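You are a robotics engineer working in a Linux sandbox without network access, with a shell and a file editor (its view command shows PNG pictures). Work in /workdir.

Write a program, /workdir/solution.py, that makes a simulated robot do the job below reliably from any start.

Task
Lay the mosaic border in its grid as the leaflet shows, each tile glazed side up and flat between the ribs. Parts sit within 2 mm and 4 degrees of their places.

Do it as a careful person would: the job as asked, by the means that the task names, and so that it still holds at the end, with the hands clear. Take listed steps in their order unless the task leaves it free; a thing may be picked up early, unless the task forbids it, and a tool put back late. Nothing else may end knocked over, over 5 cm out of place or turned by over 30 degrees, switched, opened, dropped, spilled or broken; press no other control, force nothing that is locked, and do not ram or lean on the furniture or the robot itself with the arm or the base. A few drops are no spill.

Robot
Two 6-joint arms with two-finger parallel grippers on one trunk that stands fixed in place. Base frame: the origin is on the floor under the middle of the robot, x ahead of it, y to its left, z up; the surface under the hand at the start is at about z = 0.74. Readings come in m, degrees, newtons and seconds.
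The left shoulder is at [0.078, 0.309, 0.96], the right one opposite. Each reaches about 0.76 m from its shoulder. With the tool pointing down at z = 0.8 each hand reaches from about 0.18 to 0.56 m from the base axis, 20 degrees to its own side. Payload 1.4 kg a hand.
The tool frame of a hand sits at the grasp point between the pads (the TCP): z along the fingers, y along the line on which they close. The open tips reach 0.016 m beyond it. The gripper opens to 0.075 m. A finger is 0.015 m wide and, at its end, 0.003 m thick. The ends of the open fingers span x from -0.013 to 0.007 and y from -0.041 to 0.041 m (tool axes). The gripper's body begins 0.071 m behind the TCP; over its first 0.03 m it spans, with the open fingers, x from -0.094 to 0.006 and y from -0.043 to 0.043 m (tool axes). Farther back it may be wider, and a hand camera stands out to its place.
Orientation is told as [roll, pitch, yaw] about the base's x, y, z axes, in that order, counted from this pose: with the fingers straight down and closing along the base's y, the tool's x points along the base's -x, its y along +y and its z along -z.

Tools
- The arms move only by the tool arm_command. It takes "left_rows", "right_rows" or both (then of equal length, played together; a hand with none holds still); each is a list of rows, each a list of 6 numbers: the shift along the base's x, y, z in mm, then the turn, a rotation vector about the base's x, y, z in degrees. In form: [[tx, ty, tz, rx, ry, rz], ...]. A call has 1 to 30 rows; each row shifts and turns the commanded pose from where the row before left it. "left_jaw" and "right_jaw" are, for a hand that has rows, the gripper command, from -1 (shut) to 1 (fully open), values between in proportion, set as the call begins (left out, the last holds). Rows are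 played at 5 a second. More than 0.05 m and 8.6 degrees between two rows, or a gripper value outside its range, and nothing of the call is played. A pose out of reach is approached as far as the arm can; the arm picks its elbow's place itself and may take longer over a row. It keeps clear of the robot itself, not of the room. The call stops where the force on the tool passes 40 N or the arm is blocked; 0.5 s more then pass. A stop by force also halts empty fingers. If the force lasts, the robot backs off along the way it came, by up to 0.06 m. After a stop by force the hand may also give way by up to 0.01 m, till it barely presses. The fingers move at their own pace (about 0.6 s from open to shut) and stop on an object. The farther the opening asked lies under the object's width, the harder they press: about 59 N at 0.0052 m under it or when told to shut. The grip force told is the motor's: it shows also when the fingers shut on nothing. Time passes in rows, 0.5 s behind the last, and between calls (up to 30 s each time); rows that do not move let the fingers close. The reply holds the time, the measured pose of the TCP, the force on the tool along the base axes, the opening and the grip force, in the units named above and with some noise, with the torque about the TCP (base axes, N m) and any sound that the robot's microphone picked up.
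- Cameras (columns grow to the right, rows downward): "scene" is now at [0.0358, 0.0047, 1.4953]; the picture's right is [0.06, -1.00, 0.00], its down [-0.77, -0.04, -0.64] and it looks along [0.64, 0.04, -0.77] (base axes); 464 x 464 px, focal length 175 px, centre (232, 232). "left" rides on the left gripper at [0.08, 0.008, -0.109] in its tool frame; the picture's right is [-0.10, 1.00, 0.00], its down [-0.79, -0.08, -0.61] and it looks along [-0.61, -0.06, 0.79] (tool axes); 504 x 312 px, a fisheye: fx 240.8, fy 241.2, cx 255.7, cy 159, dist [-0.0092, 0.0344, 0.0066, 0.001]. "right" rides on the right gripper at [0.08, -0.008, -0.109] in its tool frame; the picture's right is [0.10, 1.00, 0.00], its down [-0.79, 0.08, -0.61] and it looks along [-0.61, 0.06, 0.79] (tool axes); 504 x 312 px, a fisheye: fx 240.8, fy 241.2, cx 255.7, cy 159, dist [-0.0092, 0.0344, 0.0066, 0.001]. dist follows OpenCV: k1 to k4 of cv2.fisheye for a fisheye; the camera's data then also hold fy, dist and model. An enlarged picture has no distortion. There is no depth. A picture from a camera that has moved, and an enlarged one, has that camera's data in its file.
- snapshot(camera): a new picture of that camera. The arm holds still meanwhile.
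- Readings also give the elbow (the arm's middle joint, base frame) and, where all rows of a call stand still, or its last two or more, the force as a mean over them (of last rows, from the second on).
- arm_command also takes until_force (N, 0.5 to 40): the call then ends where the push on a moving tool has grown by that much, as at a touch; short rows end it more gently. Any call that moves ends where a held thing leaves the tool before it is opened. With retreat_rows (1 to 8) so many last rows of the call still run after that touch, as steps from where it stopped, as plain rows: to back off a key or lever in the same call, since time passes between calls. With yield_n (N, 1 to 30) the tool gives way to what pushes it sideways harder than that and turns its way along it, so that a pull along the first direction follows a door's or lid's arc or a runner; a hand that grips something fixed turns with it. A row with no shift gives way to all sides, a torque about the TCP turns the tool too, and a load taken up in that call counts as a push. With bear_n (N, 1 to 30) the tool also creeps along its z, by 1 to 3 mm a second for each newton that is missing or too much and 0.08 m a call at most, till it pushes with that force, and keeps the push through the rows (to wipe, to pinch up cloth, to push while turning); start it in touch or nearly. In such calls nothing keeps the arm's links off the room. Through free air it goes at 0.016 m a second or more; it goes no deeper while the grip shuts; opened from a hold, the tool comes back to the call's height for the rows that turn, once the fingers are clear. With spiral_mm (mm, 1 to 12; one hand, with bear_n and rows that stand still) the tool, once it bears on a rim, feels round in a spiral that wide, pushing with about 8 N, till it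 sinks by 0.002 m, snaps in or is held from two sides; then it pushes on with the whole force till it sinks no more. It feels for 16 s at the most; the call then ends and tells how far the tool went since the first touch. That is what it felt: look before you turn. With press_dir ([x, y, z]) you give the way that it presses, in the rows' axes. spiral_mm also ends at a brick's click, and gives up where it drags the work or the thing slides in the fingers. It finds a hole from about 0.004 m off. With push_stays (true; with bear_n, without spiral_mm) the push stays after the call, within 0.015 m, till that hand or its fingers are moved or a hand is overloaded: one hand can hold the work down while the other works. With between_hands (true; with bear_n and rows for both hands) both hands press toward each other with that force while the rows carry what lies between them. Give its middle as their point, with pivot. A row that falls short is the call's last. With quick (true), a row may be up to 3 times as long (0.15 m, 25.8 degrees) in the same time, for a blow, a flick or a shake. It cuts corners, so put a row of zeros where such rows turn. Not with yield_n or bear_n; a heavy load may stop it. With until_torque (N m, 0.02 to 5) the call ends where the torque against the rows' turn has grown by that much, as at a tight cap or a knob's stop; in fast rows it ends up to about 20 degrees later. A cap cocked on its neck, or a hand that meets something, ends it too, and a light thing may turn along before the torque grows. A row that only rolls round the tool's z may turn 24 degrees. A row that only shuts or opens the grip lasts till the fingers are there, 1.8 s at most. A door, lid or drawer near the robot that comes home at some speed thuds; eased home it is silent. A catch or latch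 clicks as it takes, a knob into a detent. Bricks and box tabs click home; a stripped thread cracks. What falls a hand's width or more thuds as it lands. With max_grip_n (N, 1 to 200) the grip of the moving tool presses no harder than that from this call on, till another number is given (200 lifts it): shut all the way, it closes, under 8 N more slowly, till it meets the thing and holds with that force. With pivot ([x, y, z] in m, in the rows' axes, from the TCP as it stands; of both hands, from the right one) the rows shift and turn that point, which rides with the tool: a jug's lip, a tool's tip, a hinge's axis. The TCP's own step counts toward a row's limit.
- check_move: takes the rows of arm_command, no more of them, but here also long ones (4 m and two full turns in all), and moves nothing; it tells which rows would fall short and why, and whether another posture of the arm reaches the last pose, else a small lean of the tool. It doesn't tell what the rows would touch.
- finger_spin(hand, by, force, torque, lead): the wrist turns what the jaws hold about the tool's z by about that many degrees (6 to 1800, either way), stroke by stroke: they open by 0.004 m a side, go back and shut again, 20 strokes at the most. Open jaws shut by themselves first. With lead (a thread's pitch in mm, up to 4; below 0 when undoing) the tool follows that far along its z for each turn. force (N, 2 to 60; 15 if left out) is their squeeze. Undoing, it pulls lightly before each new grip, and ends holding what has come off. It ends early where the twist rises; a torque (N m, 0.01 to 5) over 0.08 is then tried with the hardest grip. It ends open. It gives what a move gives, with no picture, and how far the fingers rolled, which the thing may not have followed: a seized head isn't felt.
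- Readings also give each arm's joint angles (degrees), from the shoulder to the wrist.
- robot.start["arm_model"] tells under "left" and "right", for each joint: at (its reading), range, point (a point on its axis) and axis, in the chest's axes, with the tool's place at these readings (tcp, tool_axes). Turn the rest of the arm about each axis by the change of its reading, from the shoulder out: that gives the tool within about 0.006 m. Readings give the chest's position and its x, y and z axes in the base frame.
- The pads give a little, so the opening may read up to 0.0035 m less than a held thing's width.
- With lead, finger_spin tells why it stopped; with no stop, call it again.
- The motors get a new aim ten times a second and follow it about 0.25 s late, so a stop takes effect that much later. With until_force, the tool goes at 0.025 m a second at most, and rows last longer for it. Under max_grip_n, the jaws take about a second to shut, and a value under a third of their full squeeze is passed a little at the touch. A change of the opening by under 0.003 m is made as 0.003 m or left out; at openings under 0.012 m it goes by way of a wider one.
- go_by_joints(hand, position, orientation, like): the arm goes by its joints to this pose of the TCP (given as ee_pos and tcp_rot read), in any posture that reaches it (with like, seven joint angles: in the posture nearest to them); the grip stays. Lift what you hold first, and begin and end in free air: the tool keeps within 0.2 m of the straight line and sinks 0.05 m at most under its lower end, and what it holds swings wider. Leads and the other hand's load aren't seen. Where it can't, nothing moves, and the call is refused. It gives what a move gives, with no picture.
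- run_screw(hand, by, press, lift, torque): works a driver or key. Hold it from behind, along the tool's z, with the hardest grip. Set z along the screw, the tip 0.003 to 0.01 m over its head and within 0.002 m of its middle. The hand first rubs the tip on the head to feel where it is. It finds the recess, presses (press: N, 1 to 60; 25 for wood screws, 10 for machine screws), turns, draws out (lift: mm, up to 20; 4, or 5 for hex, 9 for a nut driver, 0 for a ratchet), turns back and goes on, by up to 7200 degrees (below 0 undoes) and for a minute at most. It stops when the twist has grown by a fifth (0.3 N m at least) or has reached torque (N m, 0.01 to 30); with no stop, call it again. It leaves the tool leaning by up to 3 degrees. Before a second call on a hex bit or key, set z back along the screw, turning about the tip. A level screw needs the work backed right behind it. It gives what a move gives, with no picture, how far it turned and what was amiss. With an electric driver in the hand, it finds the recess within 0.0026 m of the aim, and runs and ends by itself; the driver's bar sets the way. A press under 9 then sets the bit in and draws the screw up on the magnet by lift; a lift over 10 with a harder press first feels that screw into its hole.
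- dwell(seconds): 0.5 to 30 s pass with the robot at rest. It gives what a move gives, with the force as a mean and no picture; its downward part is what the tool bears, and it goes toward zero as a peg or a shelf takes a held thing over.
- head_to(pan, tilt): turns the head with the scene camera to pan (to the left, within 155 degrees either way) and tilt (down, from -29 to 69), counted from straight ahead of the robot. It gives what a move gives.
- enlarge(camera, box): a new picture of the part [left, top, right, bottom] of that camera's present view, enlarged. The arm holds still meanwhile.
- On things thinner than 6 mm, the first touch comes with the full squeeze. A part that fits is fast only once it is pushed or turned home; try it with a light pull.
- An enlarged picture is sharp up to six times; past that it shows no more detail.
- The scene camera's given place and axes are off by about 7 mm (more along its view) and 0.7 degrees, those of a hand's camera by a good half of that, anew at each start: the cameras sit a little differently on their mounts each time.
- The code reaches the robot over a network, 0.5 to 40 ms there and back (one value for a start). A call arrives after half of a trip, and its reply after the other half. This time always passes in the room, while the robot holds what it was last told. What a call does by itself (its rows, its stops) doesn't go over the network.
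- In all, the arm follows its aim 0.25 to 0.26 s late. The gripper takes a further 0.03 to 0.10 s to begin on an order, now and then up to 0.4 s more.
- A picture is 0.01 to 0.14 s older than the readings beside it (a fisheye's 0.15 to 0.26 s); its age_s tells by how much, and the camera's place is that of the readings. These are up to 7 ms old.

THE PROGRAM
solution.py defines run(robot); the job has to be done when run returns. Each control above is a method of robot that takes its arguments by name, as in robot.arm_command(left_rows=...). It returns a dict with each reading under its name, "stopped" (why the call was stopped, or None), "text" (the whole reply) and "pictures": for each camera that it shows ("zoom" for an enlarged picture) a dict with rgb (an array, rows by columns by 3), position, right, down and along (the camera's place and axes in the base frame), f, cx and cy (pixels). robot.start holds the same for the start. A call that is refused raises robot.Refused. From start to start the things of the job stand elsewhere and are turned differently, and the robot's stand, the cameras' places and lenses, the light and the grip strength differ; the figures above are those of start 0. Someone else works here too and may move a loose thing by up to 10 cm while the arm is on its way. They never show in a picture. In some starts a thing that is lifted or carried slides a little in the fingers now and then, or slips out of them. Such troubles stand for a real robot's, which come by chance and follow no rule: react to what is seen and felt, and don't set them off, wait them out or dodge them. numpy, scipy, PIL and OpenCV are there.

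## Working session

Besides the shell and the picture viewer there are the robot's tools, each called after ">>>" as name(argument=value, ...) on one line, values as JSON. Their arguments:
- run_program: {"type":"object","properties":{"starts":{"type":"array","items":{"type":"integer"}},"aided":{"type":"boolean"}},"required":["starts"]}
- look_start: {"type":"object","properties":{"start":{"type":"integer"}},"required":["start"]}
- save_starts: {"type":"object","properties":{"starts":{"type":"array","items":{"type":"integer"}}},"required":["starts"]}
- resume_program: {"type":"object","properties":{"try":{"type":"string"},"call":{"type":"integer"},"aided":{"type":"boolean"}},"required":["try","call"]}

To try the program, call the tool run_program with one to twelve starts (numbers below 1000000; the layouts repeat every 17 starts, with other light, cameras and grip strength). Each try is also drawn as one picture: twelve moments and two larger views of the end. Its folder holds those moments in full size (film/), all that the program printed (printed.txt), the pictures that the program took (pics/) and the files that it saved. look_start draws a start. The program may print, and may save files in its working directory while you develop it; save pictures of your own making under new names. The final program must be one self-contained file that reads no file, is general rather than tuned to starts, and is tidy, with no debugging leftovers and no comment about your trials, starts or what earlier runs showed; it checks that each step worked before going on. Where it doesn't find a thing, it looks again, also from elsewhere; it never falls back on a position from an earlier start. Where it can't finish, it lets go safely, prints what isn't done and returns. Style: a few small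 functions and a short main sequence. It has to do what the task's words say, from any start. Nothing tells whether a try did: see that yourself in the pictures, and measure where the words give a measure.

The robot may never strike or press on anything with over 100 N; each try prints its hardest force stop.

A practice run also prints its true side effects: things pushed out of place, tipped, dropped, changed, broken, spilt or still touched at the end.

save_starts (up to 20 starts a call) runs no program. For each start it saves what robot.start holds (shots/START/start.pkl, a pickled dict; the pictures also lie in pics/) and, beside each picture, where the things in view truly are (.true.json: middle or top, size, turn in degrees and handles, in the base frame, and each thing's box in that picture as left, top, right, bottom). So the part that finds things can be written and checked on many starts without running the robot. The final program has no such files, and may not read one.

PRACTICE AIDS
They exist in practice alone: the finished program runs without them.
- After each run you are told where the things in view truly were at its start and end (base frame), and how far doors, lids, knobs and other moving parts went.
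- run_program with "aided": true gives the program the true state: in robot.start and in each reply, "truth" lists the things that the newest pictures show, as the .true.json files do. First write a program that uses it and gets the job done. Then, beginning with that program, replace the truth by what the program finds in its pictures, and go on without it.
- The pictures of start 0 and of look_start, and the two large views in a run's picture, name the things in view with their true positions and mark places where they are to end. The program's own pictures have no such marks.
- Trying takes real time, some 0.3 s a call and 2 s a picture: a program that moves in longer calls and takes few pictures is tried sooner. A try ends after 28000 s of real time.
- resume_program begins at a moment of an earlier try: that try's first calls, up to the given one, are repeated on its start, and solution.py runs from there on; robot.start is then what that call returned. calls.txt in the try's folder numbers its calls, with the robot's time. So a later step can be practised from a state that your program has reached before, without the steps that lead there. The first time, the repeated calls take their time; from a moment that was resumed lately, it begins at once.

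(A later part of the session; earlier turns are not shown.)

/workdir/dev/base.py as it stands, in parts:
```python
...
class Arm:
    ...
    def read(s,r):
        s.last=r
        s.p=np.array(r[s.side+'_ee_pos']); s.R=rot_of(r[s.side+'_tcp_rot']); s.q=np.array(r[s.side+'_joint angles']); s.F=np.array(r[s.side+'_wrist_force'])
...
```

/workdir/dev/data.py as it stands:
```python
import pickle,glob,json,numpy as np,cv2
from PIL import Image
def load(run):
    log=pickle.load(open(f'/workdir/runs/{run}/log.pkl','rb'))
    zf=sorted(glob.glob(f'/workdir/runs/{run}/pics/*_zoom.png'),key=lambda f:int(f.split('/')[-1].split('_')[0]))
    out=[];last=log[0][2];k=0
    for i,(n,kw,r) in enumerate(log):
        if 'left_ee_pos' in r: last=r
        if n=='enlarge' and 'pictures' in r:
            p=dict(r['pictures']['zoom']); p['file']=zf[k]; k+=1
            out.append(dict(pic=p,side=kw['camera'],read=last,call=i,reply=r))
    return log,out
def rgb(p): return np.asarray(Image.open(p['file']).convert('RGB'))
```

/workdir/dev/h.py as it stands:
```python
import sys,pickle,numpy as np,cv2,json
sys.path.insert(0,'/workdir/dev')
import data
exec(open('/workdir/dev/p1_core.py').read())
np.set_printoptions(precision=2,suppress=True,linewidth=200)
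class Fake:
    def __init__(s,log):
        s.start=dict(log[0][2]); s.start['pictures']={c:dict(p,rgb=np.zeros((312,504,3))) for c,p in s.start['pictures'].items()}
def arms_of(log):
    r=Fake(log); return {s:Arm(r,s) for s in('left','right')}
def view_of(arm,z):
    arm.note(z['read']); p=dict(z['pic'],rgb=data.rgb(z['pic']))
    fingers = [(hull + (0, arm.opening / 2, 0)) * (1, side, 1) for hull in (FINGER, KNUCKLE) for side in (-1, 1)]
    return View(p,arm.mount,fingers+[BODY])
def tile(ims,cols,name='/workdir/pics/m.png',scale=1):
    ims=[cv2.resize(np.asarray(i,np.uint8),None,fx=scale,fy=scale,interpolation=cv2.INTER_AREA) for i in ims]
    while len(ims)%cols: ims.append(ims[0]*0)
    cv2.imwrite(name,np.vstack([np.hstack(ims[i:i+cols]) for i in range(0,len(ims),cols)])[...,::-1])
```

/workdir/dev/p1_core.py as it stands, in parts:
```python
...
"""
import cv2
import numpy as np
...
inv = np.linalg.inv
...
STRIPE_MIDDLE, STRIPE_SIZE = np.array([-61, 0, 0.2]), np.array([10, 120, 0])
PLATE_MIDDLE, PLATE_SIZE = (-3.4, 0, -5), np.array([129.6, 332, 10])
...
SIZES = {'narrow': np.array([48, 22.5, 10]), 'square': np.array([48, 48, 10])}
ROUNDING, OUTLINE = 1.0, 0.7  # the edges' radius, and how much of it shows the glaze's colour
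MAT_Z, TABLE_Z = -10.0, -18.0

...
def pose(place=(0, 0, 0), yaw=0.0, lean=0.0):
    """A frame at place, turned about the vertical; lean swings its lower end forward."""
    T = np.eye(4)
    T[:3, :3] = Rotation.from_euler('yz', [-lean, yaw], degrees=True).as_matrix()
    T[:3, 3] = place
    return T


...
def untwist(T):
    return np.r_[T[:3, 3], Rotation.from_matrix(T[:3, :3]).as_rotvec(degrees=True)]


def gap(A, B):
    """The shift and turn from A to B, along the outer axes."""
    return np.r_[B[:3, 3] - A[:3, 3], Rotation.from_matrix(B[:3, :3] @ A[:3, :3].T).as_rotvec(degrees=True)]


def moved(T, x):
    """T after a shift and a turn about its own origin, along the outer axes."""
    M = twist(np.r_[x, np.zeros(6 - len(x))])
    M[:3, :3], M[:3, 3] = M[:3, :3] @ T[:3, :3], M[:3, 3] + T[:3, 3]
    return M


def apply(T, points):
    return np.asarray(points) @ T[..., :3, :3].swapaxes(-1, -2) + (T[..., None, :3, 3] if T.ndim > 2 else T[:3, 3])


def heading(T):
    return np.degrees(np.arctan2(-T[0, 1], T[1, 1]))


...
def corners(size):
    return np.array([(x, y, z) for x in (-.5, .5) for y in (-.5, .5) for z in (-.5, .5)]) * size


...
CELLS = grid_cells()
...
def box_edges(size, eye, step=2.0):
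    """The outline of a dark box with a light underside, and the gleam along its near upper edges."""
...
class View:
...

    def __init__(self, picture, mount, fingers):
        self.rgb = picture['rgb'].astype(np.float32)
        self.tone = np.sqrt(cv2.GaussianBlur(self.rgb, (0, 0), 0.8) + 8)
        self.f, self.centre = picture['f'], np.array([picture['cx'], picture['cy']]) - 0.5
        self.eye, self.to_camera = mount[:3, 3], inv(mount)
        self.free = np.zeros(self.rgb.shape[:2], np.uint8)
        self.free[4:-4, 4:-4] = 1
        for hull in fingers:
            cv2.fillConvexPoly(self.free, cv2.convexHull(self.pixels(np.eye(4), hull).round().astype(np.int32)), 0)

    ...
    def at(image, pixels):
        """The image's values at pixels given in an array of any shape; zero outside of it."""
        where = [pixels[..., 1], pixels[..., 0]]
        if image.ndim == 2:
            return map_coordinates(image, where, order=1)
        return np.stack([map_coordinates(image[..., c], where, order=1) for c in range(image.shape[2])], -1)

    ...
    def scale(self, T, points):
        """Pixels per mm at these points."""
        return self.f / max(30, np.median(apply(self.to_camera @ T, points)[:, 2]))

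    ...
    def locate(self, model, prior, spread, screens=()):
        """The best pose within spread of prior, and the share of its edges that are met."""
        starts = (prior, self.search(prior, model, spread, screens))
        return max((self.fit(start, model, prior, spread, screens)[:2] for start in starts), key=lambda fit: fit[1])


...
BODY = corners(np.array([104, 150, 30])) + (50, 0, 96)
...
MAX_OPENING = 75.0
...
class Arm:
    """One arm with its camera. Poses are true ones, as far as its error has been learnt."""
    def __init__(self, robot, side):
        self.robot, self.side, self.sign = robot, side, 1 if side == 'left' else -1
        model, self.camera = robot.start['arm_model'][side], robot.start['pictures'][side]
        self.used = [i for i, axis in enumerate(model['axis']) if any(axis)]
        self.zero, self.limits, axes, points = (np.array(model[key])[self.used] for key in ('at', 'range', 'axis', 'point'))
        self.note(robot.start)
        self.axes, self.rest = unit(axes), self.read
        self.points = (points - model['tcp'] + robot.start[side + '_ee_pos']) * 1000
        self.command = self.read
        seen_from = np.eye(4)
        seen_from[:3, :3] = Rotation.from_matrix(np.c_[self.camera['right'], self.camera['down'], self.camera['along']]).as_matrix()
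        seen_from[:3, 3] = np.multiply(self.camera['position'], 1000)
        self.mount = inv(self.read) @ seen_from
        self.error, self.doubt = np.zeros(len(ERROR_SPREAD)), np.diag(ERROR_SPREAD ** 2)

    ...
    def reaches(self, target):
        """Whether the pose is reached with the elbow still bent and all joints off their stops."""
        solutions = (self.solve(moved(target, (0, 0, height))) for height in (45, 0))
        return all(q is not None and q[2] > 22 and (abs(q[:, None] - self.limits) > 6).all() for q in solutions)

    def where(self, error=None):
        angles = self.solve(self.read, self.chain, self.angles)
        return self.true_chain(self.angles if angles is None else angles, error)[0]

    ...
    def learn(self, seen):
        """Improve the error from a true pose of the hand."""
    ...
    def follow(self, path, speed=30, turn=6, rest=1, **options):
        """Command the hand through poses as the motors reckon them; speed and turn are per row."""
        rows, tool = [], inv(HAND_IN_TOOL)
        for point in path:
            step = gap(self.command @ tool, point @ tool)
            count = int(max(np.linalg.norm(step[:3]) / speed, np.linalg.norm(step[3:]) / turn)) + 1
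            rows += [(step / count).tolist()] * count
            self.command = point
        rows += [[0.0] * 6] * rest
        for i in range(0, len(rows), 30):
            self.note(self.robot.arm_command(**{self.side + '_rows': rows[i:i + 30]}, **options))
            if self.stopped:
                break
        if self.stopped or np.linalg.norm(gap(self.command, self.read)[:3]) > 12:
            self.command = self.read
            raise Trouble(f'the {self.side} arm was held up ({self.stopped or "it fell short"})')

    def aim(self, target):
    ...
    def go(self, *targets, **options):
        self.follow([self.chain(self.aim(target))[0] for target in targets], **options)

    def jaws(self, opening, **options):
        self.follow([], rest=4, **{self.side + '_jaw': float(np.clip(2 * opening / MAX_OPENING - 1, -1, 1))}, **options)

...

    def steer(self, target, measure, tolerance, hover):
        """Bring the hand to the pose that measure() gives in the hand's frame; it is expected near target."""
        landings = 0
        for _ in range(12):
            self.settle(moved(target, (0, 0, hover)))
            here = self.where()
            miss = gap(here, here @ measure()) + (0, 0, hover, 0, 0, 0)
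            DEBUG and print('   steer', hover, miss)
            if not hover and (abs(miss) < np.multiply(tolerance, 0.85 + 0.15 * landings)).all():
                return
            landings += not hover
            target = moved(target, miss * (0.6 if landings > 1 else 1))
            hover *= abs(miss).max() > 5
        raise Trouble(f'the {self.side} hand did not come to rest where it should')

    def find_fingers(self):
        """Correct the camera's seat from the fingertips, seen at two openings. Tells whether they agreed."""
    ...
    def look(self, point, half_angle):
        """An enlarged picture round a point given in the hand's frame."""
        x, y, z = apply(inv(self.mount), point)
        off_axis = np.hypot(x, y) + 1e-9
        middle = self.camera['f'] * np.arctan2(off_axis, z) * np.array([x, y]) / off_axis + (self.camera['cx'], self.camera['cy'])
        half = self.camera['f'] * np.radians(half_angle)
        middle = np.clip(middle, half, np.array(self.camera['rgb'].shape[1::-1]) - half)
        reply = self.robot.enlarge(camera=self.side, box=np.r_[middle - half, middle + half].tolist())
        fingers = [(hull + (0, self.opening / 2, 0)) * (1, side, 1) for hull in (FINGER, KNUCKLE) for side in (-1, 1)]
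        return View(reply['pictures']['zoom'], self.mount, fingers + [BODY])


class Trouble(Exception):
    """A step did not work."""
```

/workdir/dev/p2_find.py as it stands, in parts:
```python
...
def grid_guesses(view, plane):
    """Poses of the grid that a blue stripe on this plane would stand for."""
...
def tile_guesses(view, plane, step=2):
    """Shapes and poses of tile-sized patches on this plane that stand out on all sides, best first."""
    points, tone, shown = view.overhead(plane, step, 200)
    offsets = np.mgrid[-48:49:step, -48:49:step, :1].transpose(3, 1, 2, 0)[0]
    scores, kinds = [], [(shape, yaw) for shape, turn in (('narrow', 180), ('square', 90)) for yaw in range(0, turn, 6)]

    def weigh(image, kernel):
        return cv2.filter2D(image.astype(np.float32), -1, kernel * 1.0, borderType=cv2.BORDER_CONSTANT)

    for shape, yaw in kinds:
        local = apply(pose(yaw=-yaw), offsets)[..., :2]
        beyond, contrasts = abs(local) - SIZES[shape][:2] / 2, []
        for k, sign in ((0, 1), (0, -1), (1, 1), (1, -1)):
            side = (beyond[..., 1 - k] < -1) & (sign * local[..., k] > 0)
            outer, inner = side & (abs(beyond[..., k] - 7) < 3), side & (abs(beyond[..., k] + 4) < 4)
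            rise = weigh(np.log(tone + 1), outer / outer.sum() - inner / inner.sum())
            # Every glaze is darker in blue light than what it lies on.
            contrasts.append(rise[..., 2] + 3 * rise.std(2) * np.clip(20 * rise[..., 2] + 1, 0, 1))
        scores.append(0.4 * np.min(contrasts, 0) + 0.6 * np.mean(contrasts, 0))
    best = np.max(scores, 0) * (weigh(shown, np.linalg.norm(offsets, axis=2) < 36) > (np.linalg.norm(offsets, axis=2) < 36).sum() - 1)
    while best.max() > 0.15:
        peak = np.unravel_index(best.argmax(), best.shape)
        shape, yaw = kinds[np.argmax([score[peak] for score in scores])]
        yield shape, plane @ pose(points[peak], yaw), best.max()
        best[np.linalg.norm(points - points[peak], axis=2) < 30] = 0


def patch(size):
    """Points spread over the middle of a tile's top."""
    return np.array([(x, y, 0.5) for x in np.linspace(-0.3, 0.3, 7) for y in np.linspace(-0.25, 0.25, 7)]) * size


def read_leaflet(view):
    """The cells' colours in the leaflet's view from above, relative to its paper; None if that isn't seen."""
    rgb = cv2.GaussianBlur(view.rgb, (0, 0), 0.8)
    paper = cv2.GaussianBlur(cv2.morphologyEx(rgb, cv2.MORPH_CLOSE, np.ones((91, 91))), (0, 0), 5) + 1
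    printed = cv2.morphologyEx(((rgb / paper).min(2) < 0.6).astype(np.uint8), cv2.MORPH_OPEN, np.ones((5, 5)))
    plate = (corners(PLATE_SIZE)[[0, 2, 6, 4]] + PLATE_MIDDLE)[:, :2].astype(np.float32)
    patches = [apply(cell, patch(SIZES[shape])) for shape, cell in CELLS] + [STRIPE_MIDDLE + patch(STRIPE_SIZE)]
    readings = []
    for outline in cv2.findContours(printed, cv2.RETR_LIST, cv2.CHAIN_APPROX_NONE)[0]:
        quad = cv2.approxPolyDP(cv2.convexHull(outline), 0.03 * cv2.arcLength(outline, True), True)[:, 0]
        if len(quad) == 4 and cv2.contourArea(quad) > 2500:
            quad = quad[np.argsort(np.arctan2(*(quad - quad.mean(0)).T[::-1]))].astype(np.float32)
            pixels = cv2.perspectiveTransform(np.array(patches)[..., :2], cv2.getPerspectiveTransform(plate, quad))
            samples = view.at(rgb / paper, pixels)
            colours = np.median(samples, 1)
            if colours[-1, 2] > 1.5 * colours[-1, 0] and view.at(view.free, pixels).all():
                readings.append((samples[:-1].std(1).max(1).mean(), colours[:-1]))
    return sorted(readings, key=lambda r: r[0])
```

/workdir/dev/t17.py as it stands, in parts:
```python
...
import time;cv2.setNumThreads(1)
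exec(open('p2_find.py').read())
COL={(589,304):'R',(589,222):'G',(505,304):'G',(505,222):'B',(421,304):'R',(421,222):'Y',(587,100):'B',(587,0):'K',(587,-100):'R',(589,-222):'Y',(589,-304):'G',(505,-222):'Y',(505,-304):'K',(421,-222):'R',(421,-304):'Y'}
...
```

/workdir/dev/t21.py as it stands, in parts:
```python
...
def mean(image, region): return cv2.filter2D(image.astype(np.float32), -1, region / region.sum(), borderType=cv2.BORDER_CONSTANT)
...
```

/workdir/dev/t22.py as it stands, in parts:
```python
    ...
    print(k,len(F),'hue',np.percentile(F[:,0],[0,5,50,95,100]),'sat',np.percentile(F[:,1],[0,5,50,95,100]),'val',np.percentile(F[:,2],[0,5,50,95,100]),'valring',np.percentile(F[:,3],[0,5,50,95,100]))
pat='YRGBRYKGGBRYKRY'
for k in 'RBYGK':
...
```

```bash
cd /workdir/dev && python3 - <<'E'
s=open('p1_core.py').read()
s=s.replace('''    def __init__(self, picture, mount, fingers):
        self.rgb = picture['rgb'].astype(np.float32)
''','''    def __init__(self, picture, mount, fingers, gains=1):
        self.rgb = (picture['rgb'] * gains).astype(np.float32)
''')
s=s.replace("self.mount, fingers + [BODY])","self.mount, fingers + [BODY], self.gains)")
s=s.replace("        self.mount = inv(self.read) @ seen_from\n","        self.mount, self.gains = inv(self.read) @ seen_from, np.ones(3)\n")
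s=s.replace('''            if self.stopped:
                break
        if self.stopped or np.linalg.norm(gap(self.command, self.read)[:3]) > 12:
            self.command = self.read
            raise Trouble(f'the {self.side} arm was held up ({self.stopped or "it fell short"})')
''','''            if self.stopped:
                self.command = self.read
                raise Trouble(f'the {self.side} arm stopped: {self.stopped}')
''')
s=s.replace('''    def steer(self''','''    def touch_down(self):
        """Lower the hand until it stays behind its command, resting on something with a few newtons."""
        slack = self.read[2, 3] - self.command[2, 3]
        for step in (6, 3, 3, 3, 3, 3, 3, 3, 3):
            self.follow([moved(self.command, (0, 0, -step))], speed=2, rest=2)
            DEBUG and print('   touch', self.read[2, 3] - self.command[2, 3] - slack)
            if self.read[2, 3] - self.command[2, 3] - slack > 2.8:
                return
        raise Trouble(f'the {self.side} hand felt nothing under it')

    def steer(self''')
s=s.replace("MAT_Z, TABLE_Z = -10.0, -18.0","GLAZES = {'red': 8, 'brown': 21, 'yellow': 34, 'green': 51}  # hues; the fifth glaze is black")
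s=s.replace('''def heading(T):''','''def raised(T, height):
    """T, lifted to this height if it lies lower."""
    return moved(T, (0, 0, max(0, height - T[2, 3])))


def heading(T):''')
open('p1_core.py','w').write(s)

s=open('p2_find.py').read()
s=s.replace("    while best.max() > 0.15:","    while best.max() > 0.27:")
a=s.index('def read_leaflet')
s=s[:a]+'''def glaze(samples):
    """The name of the colour that most of these samples show."""
    red, green, blue = np.median(samples, 0)
    if min(red, green, blue) > 0.63 * max(red, green, blue):
        return 'black'
    hue = np.degrees(np.arctan2(green - blue, red - blue))
    return min(GLAZES, key=lambda name: abs(GLAZES[name] - hue))


def read_pattern(view):
    """The cells' colours in the leaflet's plan of the mosaic, or None if no such plan is clearly seen."""
    rgb = cv2.GaussianBlur(view.rgb, (0, 0), 0.8)
    paper = cv2.GaussianBlur(cv2.morphologyEx(rgb[..., 2], cv2.MORPH_CLOSE, np.ones((91, 91))), (0, 0), 5) + 1
    rgb = rgb / paper[..., None]
    printed = cv2.morphologyEx((rgb.min(2) < 0.6).astype(np.uint8), cv2.MORPH_OPEN, np.ones((5, 5)))
    plate = (corners(PLATE_SIZE)[[0, 2, 6, 4]] + PLATE_MIDDLE)[:, :2].astype(np.float32)
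    patches = [apply(cell, patch(SIZES[shape])) for shape, cell in CELLS] + [STRIPE_MIDDLE + patch(STRIPE_SIZE)]
    for outline in cv2.findContours(printed, cv2.RETR_LIST, cv2.CHAIN_APPROX_NONE)[0]:
        quad = cv2.approxPolyDP(cv2.convexHull(outline), 0.03 * cv2.arcLength(outline, True), True)[:, 0]
        if len(quad) == 4 and cv2.contourArea(quad) > 2500:
            quad = quad[np.argsort(np.arctan2(*(quad - quad.mean(0)).T[::-1]))].astype(np.float32)
            pixels = cv2.perspectiveTransform(np.array(patches)[..., :2], cv2.getPerspectiveTransform(plate, quad))
            *cells, stripe = view.at(rgb, pixels)
            even = np.std(cells, 1).max(1).mean() < 0.045
            if even and np.median(stripe[:, 2] - 1.3 * stripe[:, 0]) > 0 and view.at(view.free, pixels).all():
                return [glaze(samples) for samples in cells]
    return None
'''
open('p2_find.py','w').write(s)
E
cat > p3_bench.py <<'E'


# ---------------------------------------------------------------- the bench

TABLE_HEIGHT = 740.0
MAT_TOP, TABLE_TOP, CLEAR = -10.0, -19.0, 35.0  # heights over the cells' floor
SURVEY = [(-40, 260), (40, 260), (120, 260), (120, 80), (120, -80), (120, -260), (40, -260), (-40, -260)]
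EVERYWHERE = [(x, y) for x in range(-200, 161, 72) for y in range(-420, 421, 140)]


class Tile:
    def __init__(self, shape, colour, place, clarity=1.0):
        self.kind, self.size, self.pose, self.clarity = (shape, colour), SIZES[shape], place, clarity

    def edges(self, eye):
        return box_edges(self.size, eye)


def apart(A, B):
    return np.linalg.norm(A[:2, 3] - B[:2, 3])


class Bench:
    """What is known of the grid and the tiles, and the two arms that take turns over them."""

    def __init__(self, robot):
        self.arms = [Arm(robot, side) for side in ('left', 'right')]
        self.grid = self.mat = pose((450, 0, TABLE_HEIGHT - TABLE_TOP))
        self.loose, self.laid, self.out = [], {}, list(self.arms)

    def travel(self, arm, target, **options):
        """Take an arm to a pose by a way above all tiles, with the other arm parked."""
        for other in self.out[:]:
            if other is not arm:
                self.park(other)
        self.out = [arm]
        height = self.grid[2, 3] + CLEAR
        arm.go(raised(arm.where(), height), raised(target, height), target, **options)

    def park(self, arm):
        arm.go(raised(arm.where(), self.grid[2, 3] + CLEAR), pose((260, arm.sign * 430, TABLE_HEIGHT + 160)))
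        self.out = [other for other in self.out if other is not arm]

    def look_at(self, spot, distance=143, leans=range(0, 41, 5), yaw=0, half_angle=30):
        """Look at a spot with the arm that leans least for it. Returns that arm and the view, or None."""
        for lean in leans:
            for arm in sorted(self.arms, key=lambda arm: -arm.sign * spot[1]):
                target = pose(spot, -arm.sign * yaw, lean) @ pose((-9, 0, distance))
                if arm.reaches(target):
                    self.travel(arm, target, rest=2)
                    if arm.opening < 70:
                        arm.jaws(MAX_OPENING)
                    return arm, arm.look((9, 0, -distance), half_angle)
        return None, None

    def boxes(self, hand, but=None):
        """The known tiles as boxes in a hand's frame."""
        tiles = [(tile.pose, tile.size) for tile in self.loose if tile is not but]
        tiles += [(self.grid @ CELLS[cell][1], tile.size) for cell, tile in self.laid.items() if tile is not but]
        return [(inv(hand) @ place, size) for place, size in tiles if apart(place, hand) < 300]

    def sight(self, arm, view, spread=2.0, screens=()):
        """The hand's true pose, from the grid in its view."""
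        hand = arm.where()
        grid, share = view.locate(grid_edges, inv(hand) @ self.grid, spread * np.array([1, 1, 1, 0.2, 0.2, 0.2]),
                                  self.boxes(hand) + list(screens))
        DEBUG and print('   grid', gap(hand, self.grid @ inv(grid)), round(share, 2))
        if share < 0.35:
            raise Trouble('the grid is not where it was')
        return self.grid @ inv(grid)

    def find_grid(self, arm):
        """Look from several places until the grid shows. Returns its pose as this arm sees it."""
        for x, y, lean in ((400, 60, 5), (380, 200, 10), (400, -60, 15), (300, 120, 0)):
            self.travel(arm, pose((x, arm.sign * y, TABLE_HEIGHT + 220), 0, lean), rest=2)
            view, hand = arm.look((0, 0, 0), 36), arm.where()
            for guess in grid_guesses(view, inv(hand) @ pose((*hand[:2, 3], self.grid[2, 3]))):
                laid = [(guess @ CELLS[cell][1], tile.size) for cell, tile in self.laid.items()]
                grid, share = view.locate(grid_edges, guess, (6, 6, 10, 3, 3, 3), laid)
                DEBUG and print('   found grid', untwist(hand @ grid), round(share, 2))
                if share > 0.55:
                    return hand @ grid, view.at(view.rgb, view.pixels(grid, [cell[:3, 3] * (1, 1, 0) for _, cell in CELLS]))
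        raise Trouble('the grid was not found')

    def calibrate(self, arm):
        """Learn how the arm's camera sits and sees colours, and how far the arm errs."""
        for x, y in ((240, 380), (280, 300), (300, 470)):
            self.travel(arm, pose((x, arm.sign * y, TABLE_HEIGHT + 110)), rest=2)
            if arm.find_fingers():
                break
        arm.jaws(MAX_OPENING)
        grid, floor = self.find_grid(arm)
        arm.gains = 90 / np.median(floor, 0)
        if arm is self.arms[0]:
            self.grid = self.mat = pose((*grid[:2, 3], self.grid[2, 3]), heading(grid))
        arm.learn(self.grid @ inv(grid) @ arm.where())
        for x, y, z, yaw, lean in ((-25, 130, 110, -20, 10), (-25, 20, 70, 10, 30), (5, 120, 50, 0, 15)):
            target = self.grid @ pose((x, arm.sign * y, z), arm.sign * yaw, lean)
            if arm.reaches(target):
                self.travel(arm, target, rest=2)
                arm.learn(self.sight(arm, arm.look((-10, 0, 0), 30), 4))

    def read_leaflet(self):
        """The kind of tile that the leaflet behind the grid shows in each cell."""
        for distance in (220, 150):
            for y in (-60, 60, -180, 180):
                arm, view = self.look_at(apply(self.mat, (240, y, 50)), distance, range(45, 70, 5), half_angle=34)
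                colours = view and read_pattern(view)
                if colours:
                    return [(shape, colour) for (shape, _), colour in zip(CELLS, colours)]
        raise Trouble('the leaflet could not be read')

    def scan(self, spot, yaw=0):
        """Look at a spot on the mat's plane and note the loose tiles round it."""
        arm, view = self.look_at(apply(self.mat, (*spot, MAT_TOP)), yaw=yaw)
        if arm is None:
            return
        hand = arm.where()
        for shape, guess, clarity in tile_guesses(view, inv(hand) @ self.mat @ pose((*spot, MAT_TOP + 5))):
            tile = Tile(shape, None, hand @ guess, clarity)
            rivals = [other for other in self.loose if apart(other.pose, tile.pose) < 30]
            if apply(inv(self.mat), tile.pose[:3, 3])[0] > 200 or any(other.clarity > clarity for other in rivals) or \
                    any(apart(self.grid @ CELLS[cell][1], tile.pose) < 18 for cell in self.laid):
                continue
            place, share = view.locate(tile.edges, guess, (4, 4, 1.5, 0.3, 0.3, 6))
            colour = glaze(view.at(view.rgb, view.pixels(place, patch(tile.size))))
            DEBUG and print('   scan', shape, colour, untwist(hand @ place)[[0, 1, 2, 5]], round(clarity, 2), round(share, 2))
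            if share > 0.42:
                self.loose = [other for other in self.loose if other not in rivals]
                self.loose.append(Tile(shape, colour, pose((hand @ place)[:3, 3], heading(hand @ place)), clarity))

    def search(self, kinds, near=(0, 0)):
        """Look round, nearest places first and then from other sides, until tiles of these kinds are known."""
        spots = sorted(EVERYWHERE, key=lambda spot: np.linalg.norm(np.subtract(spot, near)))
        for spot, yaw in [(near, 0)] + [(spot, yaw) for yaw in (0, 35) for spot in spots]:
            if not Counter(kinds) - Counter(tile.kind for tile in self.loose):
                return
            self.scan(spot, yaw)
        raise Trouble('a tile was not found')
E
cat > p4_plan.py <<'E'


# ---------------------------------------------------------------- planning

Hold = namedtuple('Hold', 'arm tile grip width play')  # grip: the hand's pose in the tile's frame
LAYING_LEAN, FETCHING_LEAN = 25, 45
RELEASE = pose((0, 0, 11))  # the fingertips stay above the laid tiles


def holds(bench, tile, lean):
    """The ways to take a tile with this lean, the fingertips level with its underside and clear of its neighbours."""
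    for turn in (0, 180, 90, 270):
        width, grip = tile.size[1 if turn % 180 == 0 else 0], pose(yaw=turn) @ pose((0.17 * lean - 7, 0, -5), 0, lean)
        flat = tile.pose @ pose(yaw=turn)
        obstacles = bench.boxes(flat, tile) + [(inv(flat) @ bench.grid @ pose(PLATE_MIDDLE), PLATE_SIZE)]
        fingers = np.array([(x, side * width / 2, 0) for x in range(-10, 15, 3) for side in (-1, 1)])
        room = min(np.linalg.norm(np.maximum(abs(apply(inv(box), fingers)) - size / 2, 0)[:, :2], axis=1).min()
                   for box, size in obstacles)
        for arm in bench.arms:
            if room > 10 and abs(heading(flat)) < 100 and arm.reaches(tile.pose @ grip):
                yield Hold(arm, tile, grip, width, min(7, room - 7.5))


def direct(bench, tile, cell):
    """A hold and a pose in the cell that one arm reaches with little lean, or None."""
    for lean in range(5, LAYING_LEAN + 1, 5):
        for hold in holds(bench, tile, lean):
            seat = CELLS[cell][1] @ pose(yaw=-heading(hold.grip))
            if hold.width == tile.size[1] and hold.arm.reaches(bench.grid @ seat @ RELEASE @ hold.grip):
                return hold, seat
    return None


def free_spots(bench):
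    """Places on the bare table, in front of the mat and between the arms, where no tile lies."""
    spots = [pose((apply(bench.mat, (-140, 0, 0))[0], y, bench.mat[2, 3] + TABLE_TOP + 5)) for y in (0, 70, -70, 140, -140)]
    return [spot for spot in spots if all(apart(spot, tile.pose) > 65 for tile in bench.loose)]


def by_way_of_table(bench, tile, cell):
    """A hold and a place on the table from where the tile can be laid directly, or None."""
    for lean in range(5, FETCHING_LEAN + 1, 5):
        for hold in holds(bench, tile, lean):
            for spot in free_spots(bench):
                for yaw in (0, -45, 45):
                    place = spot @ pose(yaw=yaw - heading(hold.grip))
                    if hold.arm.reaches(place @ hold.grip) and direct(bench, Tile(*tile.kind, place), cell):
                        return hold, place
    return None
E
sed -i 's/^import cv2$/from collections import Counter, namedtuple\n\nimport cv2/' p1_core.py
cat > t23.py <<'E'
from h import *
import time,glob
DEBUG=0
for p in('p2_find','p3_bench','p4_plan'): exec(open(p+'.py').read())
COL={(589,304):'red',(589,222):'green',(505,304):'green',(505,222):'brown',(421,304):'red',(421,222):'yellow',(587,100):'brown',(587,0):'black',(587,-100):'red',(589,-222):'yellow',(589,-304):'green',(505,-222):'yellow',(505,-304):'black',(421,-222):'red',(421,-304):'yellow'}
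NAME=dict(Y='yellow',R='red',G='green',B='brown',K='black');PAT=[(s,NAME[c]) for (s,_),c in zip(CELLS,'YRGBRYKGGBRYKRY')]
class R: pass
for st in range(17):
    r=R();r.start=pickle.load(open(f'/workdir/shots/{st}/start.pkl','rb'));b=Bench(r)
    tr=json.load(open(f'/workdir/shots/{st}/pics/000_scene.true.json'));tr=tr if isinstance(tr,list) else tr['things']
    g=[t for t in tr if 'grid' in t['name']][0];b.grid=b.mat=G=pose((g['centre'][0]*1000+3.4,g['centre'][1]*1000,759),g['yaw']+90)
    for t in tr:
        if 'tile' in t['name']:
            P=pose(np.multiply(t['centre'],1000),t['yaw']+90);c=min(COL.items(),key=lambda kv:np.linalg.norm(np.subtract(kv[0],apply(inv(G),P[:3,3])[:2]+(463.4,0))))[1]
            b.loose.append(Tile(t['name'].split()[0],c,P))
    out=[];t0=time.time();n=len(b.loose)
    for cell,kind in enumerate(PAT):
        ts=sorted([t for t in b.loose if t.kind==kind],key=lambda t:apart(t.pose,G@CELLS[cell][1]))
        if not ts: out.append('?');continue
        p=next(filter(None,(direct(b,t,cell) for t in ts)),None);tag=''
        if not p: p=next(filter(None,(by_way_of_table(b,t,cell) for t in ts)),None);tag='*'
        if not p: out.append('NONE');continue
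        h=p[0];lean=round(np.degrees(np.arccos(h.grip[2,2])));out.append(f"{tag}{h.arm.side[0]}{lean}"+(f"y{heading(h.tile.pose@h.grip):.0f}" if abs(heading(h.tile.pose@h.grip))>30 else '')+(f'p{h.play:.0f}' if h.play<7 else '')+(f'@{p[1][1,3]:.0f}' if tag and p[1][1,3] else ''))
        b.loose.remove(h.tile);b.laid[cell]=h.tile
    print(st,n,round(G[1,3]),' '.join(out),round(time.time()-t0))
E
time python3 t23.py
```

```text
0 15 -20 l5 l5 l10 l15 r20 r5 r5 *l15 r25y40 l20y-73 r5 r5 *r30 l20 r15 1
1 15 -20 l5y-97 l5y-75 l10y51 l15 r20 r5 r5 *l15 r25 l25 r5 r5 *r30 l20 r10 2
2 15 -20 l5 l5 l10 l15 r20 r5 r5y-98 *l15 r25 l25 r5y-33 r5 *r25 l20 r15 1
3 15 80 l5 l5 l5 l5 l15 r15 r10 l25 *r15 l15 r25 r15 l25 *r30 r20 2
4 15 124 l5 l5 l5 l5 l20 r25 r15 l20y31 *r15 l15 *r5y46 *r5 l20 *l30 r20 2
5 15 -20 l5 l5y-60 l10 l15 r20 r5y90 r5 *l15 r25 l25 r5 r5 *r25 l20 r15 2
6 15 30 l5 l5 l5 l5y-79 r25 r10 r5 *l15 *r15 l15 r15y96 r5 *l30 l15 r15 2
7 15 -15 l5 l5 l10 l15 r20y58 r5 r5 *l15 r25 l25 r5 r5 *r30 l20 r5y89 1
8 15 -70 l5 l10y-72 l15 l25 r15 r5 r5 *l20 r20 *l30 r5 r5 r25 *l15 r15 2
9 15 80 l5 l5 l5 l5 l20 r15 r10 l25 *r15 l15 l25y-53 r15 l25 *r30 r25y43 2
10 15 -20 l5 l5 l10 l15y-54 r20 r5 r5 *l20y-47 r25 l25 r5 r5 *r30 l20 r15 1
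11 15 130 l5 l5 l5 l5 l25y-44 l25y-58 r20 l15 *r15 l15 l15 *r5 l25y-72 l15 r25 2
12 15 -70 l5 l10 l15 l25 r15 r5 r5 *l20 r10 l25 r5 r5 r25 *l15 r15 1
13 15 30 l5 l5 l5 l5 r25 r10 r5p6 *l15 *r15 l20 r15 r5 *l30 l15 r15 2
14 15 80 l5 l5 l5p7 l5y-54 l20 r15 r10 l25 *r20 l15 r25 r15y61 l25 *l35 r20 2
15 15 -70 l5 l10 l15 l25 r15 r5y-73 r5 *l20 r15 l25 r5 r5 *r25y32 *l15 r15 2
16 15 24 l5 l5 l5 l10y-71 r25 r10 r5 *l5y98 *r15 l20 r15y32 r5 *l30 l15 r20 2
real	0m27.878s
user	0m27.865s
sys	0m0.082s
```

```bash
cd /workdir/dev && cat > p5_act.py <<'E'


# ---------------------------------------------------------------- handling tiles

def pick(bench, hold):
    """Grip a tile with the fingertips resting beside it. Returns its pose in the hand."""
    arm, tile, height = hold.arm, hold.tile, hold.tile.pose[2, 3]

    def find(expected, spread):
        hand, view = arm.where(), arm.look(expected[:3, 3], 22)
        place, share = view.locate(tile.edges, expected, spread, bench.boxes(hand, tile))
        DEBUG and print('   tile', untwist(inv(expected) @ place), round(share, 2), 'tips', round(inv(place)[2, 3] + 5, 1), glaze(view.at(view.rgb, view.pixels(place, patch(tile.size)))))
        if share < 0.4:
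            raise Trouble('a tile is not where it was')
        tile.pose = pose((*(hand @ place)[:2, 3], height), heading(hand @ place))
        return place

    def measure():
        return find(inv(arm.where()) @ tile.pose, (3, 3, 2, 0.4, 0.4, 3)) @ pose((0, 0, 3)) @ hold.grip

    bench.travel(arm, tile.pose @ pose((0, 0, 35)) @ hold.grip)
    arm.jaws(hold.width + 2 * hold.play)
    arm.steer(tile.pose @ pose((0, 0, 3)) @ hold.grip, measure, (3, hold.play / 2.5, 2, 1, 1.5, 1.5), 20)
    arm.touch_down()
    arm.jaws(0)
    bench.loose.remove(tile)
    DEBUG and print('   width', round(arm.opening, 1), 'height', round(arm.where()[2, 3] - bench.mat[2, 3], 1))
    if abs(arm.opening + 1 - hold.width) > 3:
        raise Trouble('the fingers missed a tile')
    bench.held = tile
    hand = arm.where()
    expected = inv(hand) @ pose((*tile.pose[:2, 3], hand[2, 3] + 5), heading(hand) - heading(hold.grip))
    expected[1, 3] = 0
    return find(expected, (2, 0.5, 0.02, 0.05, 0.05, 1) if round(heading(hold.grip)) % 180 == 0 else (0.5, 2, 0.02, 0.05, 0.05, 1))


def put_down(bench, arm, held, place):
    """Set the held tile on the table by touch, and let go."""
    bench.travel(arm, pose((0, 0, 9)) @ place @ inv(held), rest=2)
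    arm.touch_down()
    hand, tile = arm.where(), bench.held
    DEBUG and print('   table', round(hand[2, 3] - bench.mat[2, 3], 1))
    arm.jaws(arm.opening + 12)
    tile.pose, bench.held = pose((*(hand @ held)[:2, 3], hand[2, 3] + 5), heading(hand @ held)), None
    bench.loose.append(tile)


def set_in(bench, arm, held, seat):
    """Bring the held tile square over its cell, guided by the ribs, and let it drop in."""
    tile, goal = bench.held, bench.grid @ seat @ RELEASE @ inv(held)

    def measure():
        view = arm.look(held[:3, 3] + (-8, 0, 0), 30)
        now, share = view.locate(tile.edges, held, (2, 2, 2, 2, 2, 2))
        shift = abs(view.pixels(now, corners(tile.size)) - view.pixels(held, corners(tile.size))).mean(0).max()
        DEBUG and print('   held', untwist(inv(held) @ now), round(share, 2), round(shift / view.scale(held, [(0, 0, 0)]), 2))
        if share < 0.3 or shift > 1.2 * view.scale(held, [(0, 0, 0)]):
            raise Trouble('the tile slid in the fingers')
        return inv(bench.sight(arm, view, screens=[(held, tile.size)])) @ goal

    bench.travel(arm, pose((0, 0, 22)) @ goal)
    arm.steer(goal, measure, (0.5, 0.5, 0.8, 1, 1, 0.6), 10)
    arm.jaws(arm.opening + 5)
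    bench.held = None
    arm.go(pose((0, 0, 25)) @ arm.where(), speed=8, rest=2)


def lie(bench, arm, cell):
    """The shift and turn of a laid tile from its seat, as the hand above it sees them."""
    tile, seat = bench.laid[cell], bench.grid @ CELLS[cell][1]
    view = arm.look(apply(inv(arm.where()), seat[:3, 3]), 30)
    hand = bench.sight(arm, view)
    screens = bench.boxes(hand, tile) + [(inv(hand) @ bench.grid, PLATE_SIZE * (1, 1, 0.6))]
    place, share = view.locate(tile.edges, inv(hand) @ seat, (2, 2, 2, 3, 3, 2), screens)
    DEBUG and print('LAID', cell, untwist(inv(seat) @ hand @ place), round(share, 2), TRUTH(seat))
    return untwist(inv(seat) @ hand @ place)


def let_go(bench):
    """After a mishap, leave the working hand empty."""
    for arm in bench.out:
        if bench.held and arm.opening > 15:
            hand = arm.where()
            held = inv(hand) @ pose(hand[:3, 3] + (0, 0, 5), heading(hand))
            put_down(bench, arm, held, next(spot for spot in free_spots(bench) if arm.reaches(spot @ inv(held))))
        elif bench.held is None and arm.opening < 55:
            arm.jaws(arm.opening + 8)
        bench.held = None


def lay(bench, cell, kind):
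    """Fetch a tile of this kind and lay it in the cell, looking afresh after every mishap."""
    near = (0, 0)
    for _ in range(10):
        tile = None
        try:
            bench.search([kind], near)
            tiles = sorted((tile for tile in bench.loose if tile.kind == kind),
                           key=lambda tile: apart(tile.pose, bench.grid @ CELLS[cell][1]))
            way, plan = next(((way, plan) for way in (direct, by_way_of_table) for tile in tiles
                              if (plan := way(bench, tile, cell))), (None, None))
            if plan is None:
                raise Trouble('no tile can be reached')
            hold, place = plan
            tile = hold.tile
            DEBUG and print('PLAN', cell, kind, way.__name__, hold.arm.side, untwist(tile.pose @ hold.grip))
            held = pick(bench, hold)
            if way is by_way_of_table:
                put_down(bench, hold.arm, held, place)
                continue
            set_in(bench, hold.arm, held, place)
            bench.laid[cell] = tile
            lie(bench, hold.arm, cell)
            return
        except Trouble as trouble:
            print('TROUBLE', cell, trouble, DEBUG and (len(_L[0].log), untwist(bench.out[0].where())))
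            if cell in bench.laid:
                return
            near = apply(inv(bench.mat), bench.out[0].where()[:3, 3])[:2]
            bench.loose = [other for other in bench.loose if other is not tile]
            let_go(bench)
    raise Trouble('gave up')


def run(robot):
    bench = Bench(robot)
    try:
        for arm in bench.arms:
            bench.calibrate(arm)
        kinds = bench.read_leaflet()
        DEBUG and print('LEAFLET', ''.join(c[0] if c != 'black' else 'k' for _, c in kinds) == 'yrgbrykggbrykry')
        for spot in SURVEY:
            bench.scan(spot)
        bench.search(kinds)
        DEBUG and print('TILES', len(bench.loose))
        for cell, kind in enumerate(kinds):
            lay(bench, cell, kind)
    except Trouble as trouble:
        print('Not done:', trouble)
    for arm in bench.out[:]:
        bench.park(arm)
E
cat > debug.py <<'E'
DEBUG=1
import builtins as _b
np.set_printoptions(precision=2,suppress=True,linewidth=200)
def print(*a):
    with open('debug.txt','a') as f: _b.print(len(_L[0].log)-1,*a,file=f)
    if str(a[0])[:1].isupper() and str(a[0]).split()[0] not in('PLAN','LAID'): _b.print(*a)
def TRUTH(seat):
    tr=[q for q in _L[0].log[-1][2].get('truth',[]) if 'tile' in q['name']]
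    if not tr: return ''
    q=min(tr,key=lambda q:np.linalg.norm(np.multiply(q['centre'],1000)-seat[:3,3]))
    return 'truth',q['centre'],q['yaw'],q['tilt']
E
cat > mk.sh <<'E'
cd /workdir/dev && cat p1_core.py p2_find.py p3_bench.py p4_plan.py p5_act.py debug.py $1 logger.py > ../solution.py && python3 -c "import ast;ast.parse(open('/workdir/solution.py').read())"
E
sed -i 's/self.loose, self.laid, self.out = \[\], {}, list(self.arms)/self.loose, self.laid, self.held, self.out = [], {}, None, list(self.arms)/' p3_bench.py
bash mk.sh; python3 -V
```

```text
Python 3.13.15
```

>>> run_program(starts=[6,2], aided=true)

```text
start 6: the program crashed; ended at 254 s after 150 calls; force stops 0; side effects: mosaic board is still touched; mosaic tile is still touched; picture: runs/016_start6/film.png
truly, at the start (base frame, m): mosaic grid middle [0.46, 0.03, 0.756], turned -90.0 degrees; square mosaic tile middle [0.505, -0.192, 0.754], turned -89.0 degrees; narrow mosaic tile middle [0.421, 0.334, 0.754], turned -92.0 degrees; square mosaic tile middle [0.589, -0.274, 0.754], turned -91.0 degrees; narrow mosaic tile middle [0.496, 0.235, 0.754], turned -169.0 degrees; square mosaic tile middle [0.587, -0.07, 0.754], turned -87.0 degrees; narrow mosaic tile middle [0.421, -0.274, 0.754], turned -87.0 degrees; square mosaic tile middle [0.505, -0.274, 0.754], turned -91.0 degrees; narrow mosaic tile middle [0.589, 0.252, 0.754], turned -90.0 degrees; square mosaic tile middle [0.493, 0.351, 0.754], turned 109.0 degrees; square mosaic tile middle [0.574, 0.131, 0.754], turned 0.0 degrees; narrow mosaic tile middle [0.41, -0.202, 0.754], turned 6.0 degrees; square mosaic tile middle [0.421, 0.252, 0.754], turned -92.0 degrees; narrow mosaic tile middle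 [0.587, 0.03, 0.754], turned -87.0 degrees; square mosaic tile middle [0.589, 0.334, 0.754], turned -93.0 degrees; square mosaic tile middle [0.589, -0.192, 0.754], turned -89.0 degrees
truly, at the end (base frame, m): mosaic grid middle [0.46, 0.03, 0.756], turned -90.0 degrees; square mosaic tile middle [0.505, -0.192, 0.754], turned -89.0 degrees; narrow mosaic tile middle [0.488, 0.119, 0.764], turned -90.0 degrees; square mosaic tile middle [0.589, -0.274, 0.754], turned -91.0 degrees; narrow mosaic tile middle [0.489, 0.042, 0.764], turned -90.0 degrees; square mosaic tile middle [0.587, -0.07, 0.754], turned -87.0 degrees; narrow mosaic tile middle [0.421, -0.274, 0.754], turned -87.0 degrees; square mosaic tile middle [0.505, -0.274, 0.754], turned -91.0 degrees; narrow mosaic tile middle [0.589, 0.252, 0.754], turned -90.0 degrees; square mosaic tile middle [0.489, 0.081, 0.764], turned 90.0 degrees; square mosaic tile middle [0.574, 0.131, 0.754], turned 0.0 degrees; narrow mosaic tile middle [0.41, -0.202, 0.754], turned 6.0 degrees; square mosaic tile middle [0.489, 0.158, 0.764], turned -90.0 degrees; narrow mosaic tile middle [0.587, 0.03, 0.754], turned -87.0 degrees; square mosaic tile middle [0.589, 0.334, 0.754], turned -94.0 degrees; square mosaic tile middle [0.589, -0.192, 0.754], turned -89.0 degrees
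LEAFLET True
TILES 15
TROUBLE 4 a pose is out of the right arm's reach (151, array([604.91, -67.98, 747.55,   1.08, -19.83,   7.21]))
Not done: a pose is out of the right arm's reach
Traceback (most recent call last):
  File "solution.py", line 935, in run
    try: _run(L)
         ~~~~^^^
  File "solution.py", line 897, in run
    bench.park(arm)
    ~~~~~~~~~~^^^^^
  File "solution.py", line 609, in park
    arm.go(raised(arm.where(), self.grid[2, 3] + CLEAR), pose((260, arm.sign * 430, TABLE_HEIGHT + 160)))
    ~~~~~~^^^^^^^^^^^^^^^^^^^^^^^^^^^^^^^^^^^^^^^^^^^^^^^^^^^^^^^^^^^^^^^^^^^^^^^^^^^^^^^^^^^^^^^^^^^^^^^
  File "solution.py", line 424, in go
    self.follow([self.chain(self.aim(target))[0] for target in targets], **options)
                            ~~~~~~~~^^^^^^^^
  File "solution.py", line 420, in aim
    raise Trouble(f'a pose is out of the {self.side} arm\'s reach')
<run_path>.Trouble: a pose is out of the right arm's reach

start 2: the program ran to its end; ended at 888 s after 492 calls; force stops 0; side effects: none; picture: runs/016_start2/film.png
truly, at the start (base frame, m): mosaic grid middle [0.46, -0.02, 0.756], turned -90.0 degrees; square mosaic tile middle [0.505, -0.242, 0.754], turned -89.0 degrees; narrow mosaic tile middle [0.421, 0.284, 0.754], turned -92.0 degrees; square mosaic tile middle [0.589, -0.324, 0.754], turned -91.0 degrees; narrow mosaic tile middle [0.505, 0.202, 0.754], turned -86.0 degrees; square mosaic tile middle [0.587, -0.12, 0.754], turned -87.0 degrees; narrow mosaic tile middle [0.421, -0.324, 0.754], turned -87.0 degrees; square mosaic tile middle [0.524, -0.314, 0.754], turned 172.0 degrees; narrow mosaic tile middle [0.589, 0.202, 0.754], turned -90.0 degrees; square mosaic tile middle [0.505, 0.284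, 0.754], turned -89.0 degrees; square mosaic tile middle [0.587, 0.08, 0.754], turned -94.0 degrees; narrow mosaic tile middle [0.404, -0.232, 0.754], turned 57.0 degrees; square mosaic tile middle [0.421, 0.202, 0.754], turned -92.0 degrees; narrow mosaic tile middle [0.577, -0.04, 0.754], turned 13.0 degrees; square mosaic tile middle [0.589, 0.284, 0.754], turned -93.0 degrees; square mosaic tile middle [0.589, -0.242, 0.754], turned -89.0 degrees
truly, at the end (base frame, m): mosaic grid middle [0.46, -0.019, 0.756], turned -90.0 degrees; square mosaic tile middle [0.438, -0.02, 0.764], turned -90.0 degrees; narrow mosaic tile middle [0.488, 0.07, 0.764], turned -91.0 degrees; square mosaic tile middle [0.438, 0.108, 0.764], turned -90.0 degrees; narrow mosaic tile middle [0.488, -0.007, 0.764], turned -90.0 degrees; square mosaic tile middle [0.488, -0.044, 0.764], turned -90.0 degrees; narrow mosaic tile middle [0.488, -0.083, 0.764], turned -90.0 degrees; square mosaic tile middle [0.489, -0.121, 0.764], turned 90.0 degrees; narrow mosaic tile middle [0.489, -0.16, 0.764], turned -90.0 degrees; square mosaic tile middle [0.488, 0.032, 0.764], turned -90.0 degrees; square mosaic tile middle [0.438, 0.057, 0.764], turned -90.0 degrees; narrow mosaic tile middle [0.438, 0.019, 0.764], turned 90.0 degrees; square mosaic tile middle [0.489, 0.108, 0.764], turned -90.0 degrees; narrow mosaic tile middle [0.438, -0.057, 0.764], turned -90.0 degrees; square mosaic tile middle [0.437, -0.096, 0.764], turned -90.0 degrees; square mosaic tile middle [0.589, -0.242, 0.754], turned -89.0 degrees
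LEAFLET True
TILES 15
TROUBLE 8 a pose is out of the right arm's reach (260, array([434.27,  96.42, 781.9 ,  -0.46, -19.54,   0.85]))
TROUBLE 14 a pose is out of the right arm's reach (429, array([ 588.17, -255.78,  772.31,    4.8 ,   -3.46,   92.37]))
TROUBLE 14 a pose is out of the right arm's reach (436, array([ 589.32, -245.25,  772.94,   -3.81,   -3.84,  -87.72]))
TROUBLE 14 a pose is out of the right arm's reach (443, array([ 589.69, -242.25,  773.83,   -3.72,   -3.77,  -87.42]))
TROUBLE 14 a pose is out of the right arm's reach (450, array([ 587.82, -242.24,  771.79,   -3.79,   -3.54,  -87.33]))
TROUBLE 14 a pose is out of the right arm's reach (457, array([ 589.22, -243.11,  774.62,   -3.7 ,   -4.07,  -87.11]))
TROUBLE 14 a pose is out of the right arm's reach (464, array([ 588.86, -242.33,  772.2 ,   -3.56,   -4.24,  -87.3 ]))
TROUBLE 14 a pose is out of the right arm's reach (471, array([ 588.79, -241.68,  770.98,   -3.57,   -4.4 ,  -87.5 ]))
TROUBLE 14 a pose is out of the right arm's reach (478, array([ 589.75, -240.54,  771.56,   -3.38,   -4.38,  -86.9 ]))
TROUBLE 14 a pose is out of the right arm's reach (485, array([ 588.7 , -239.61,  768.14,   -3.93,   -4.02,  -87.11]))
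TROUBLE 14 a tile is not where it was (492, array([ 588.24, -238.2 ,  770.12,   -3.69,   -4.1 ,  -86.91]))
Not done: gave up
```

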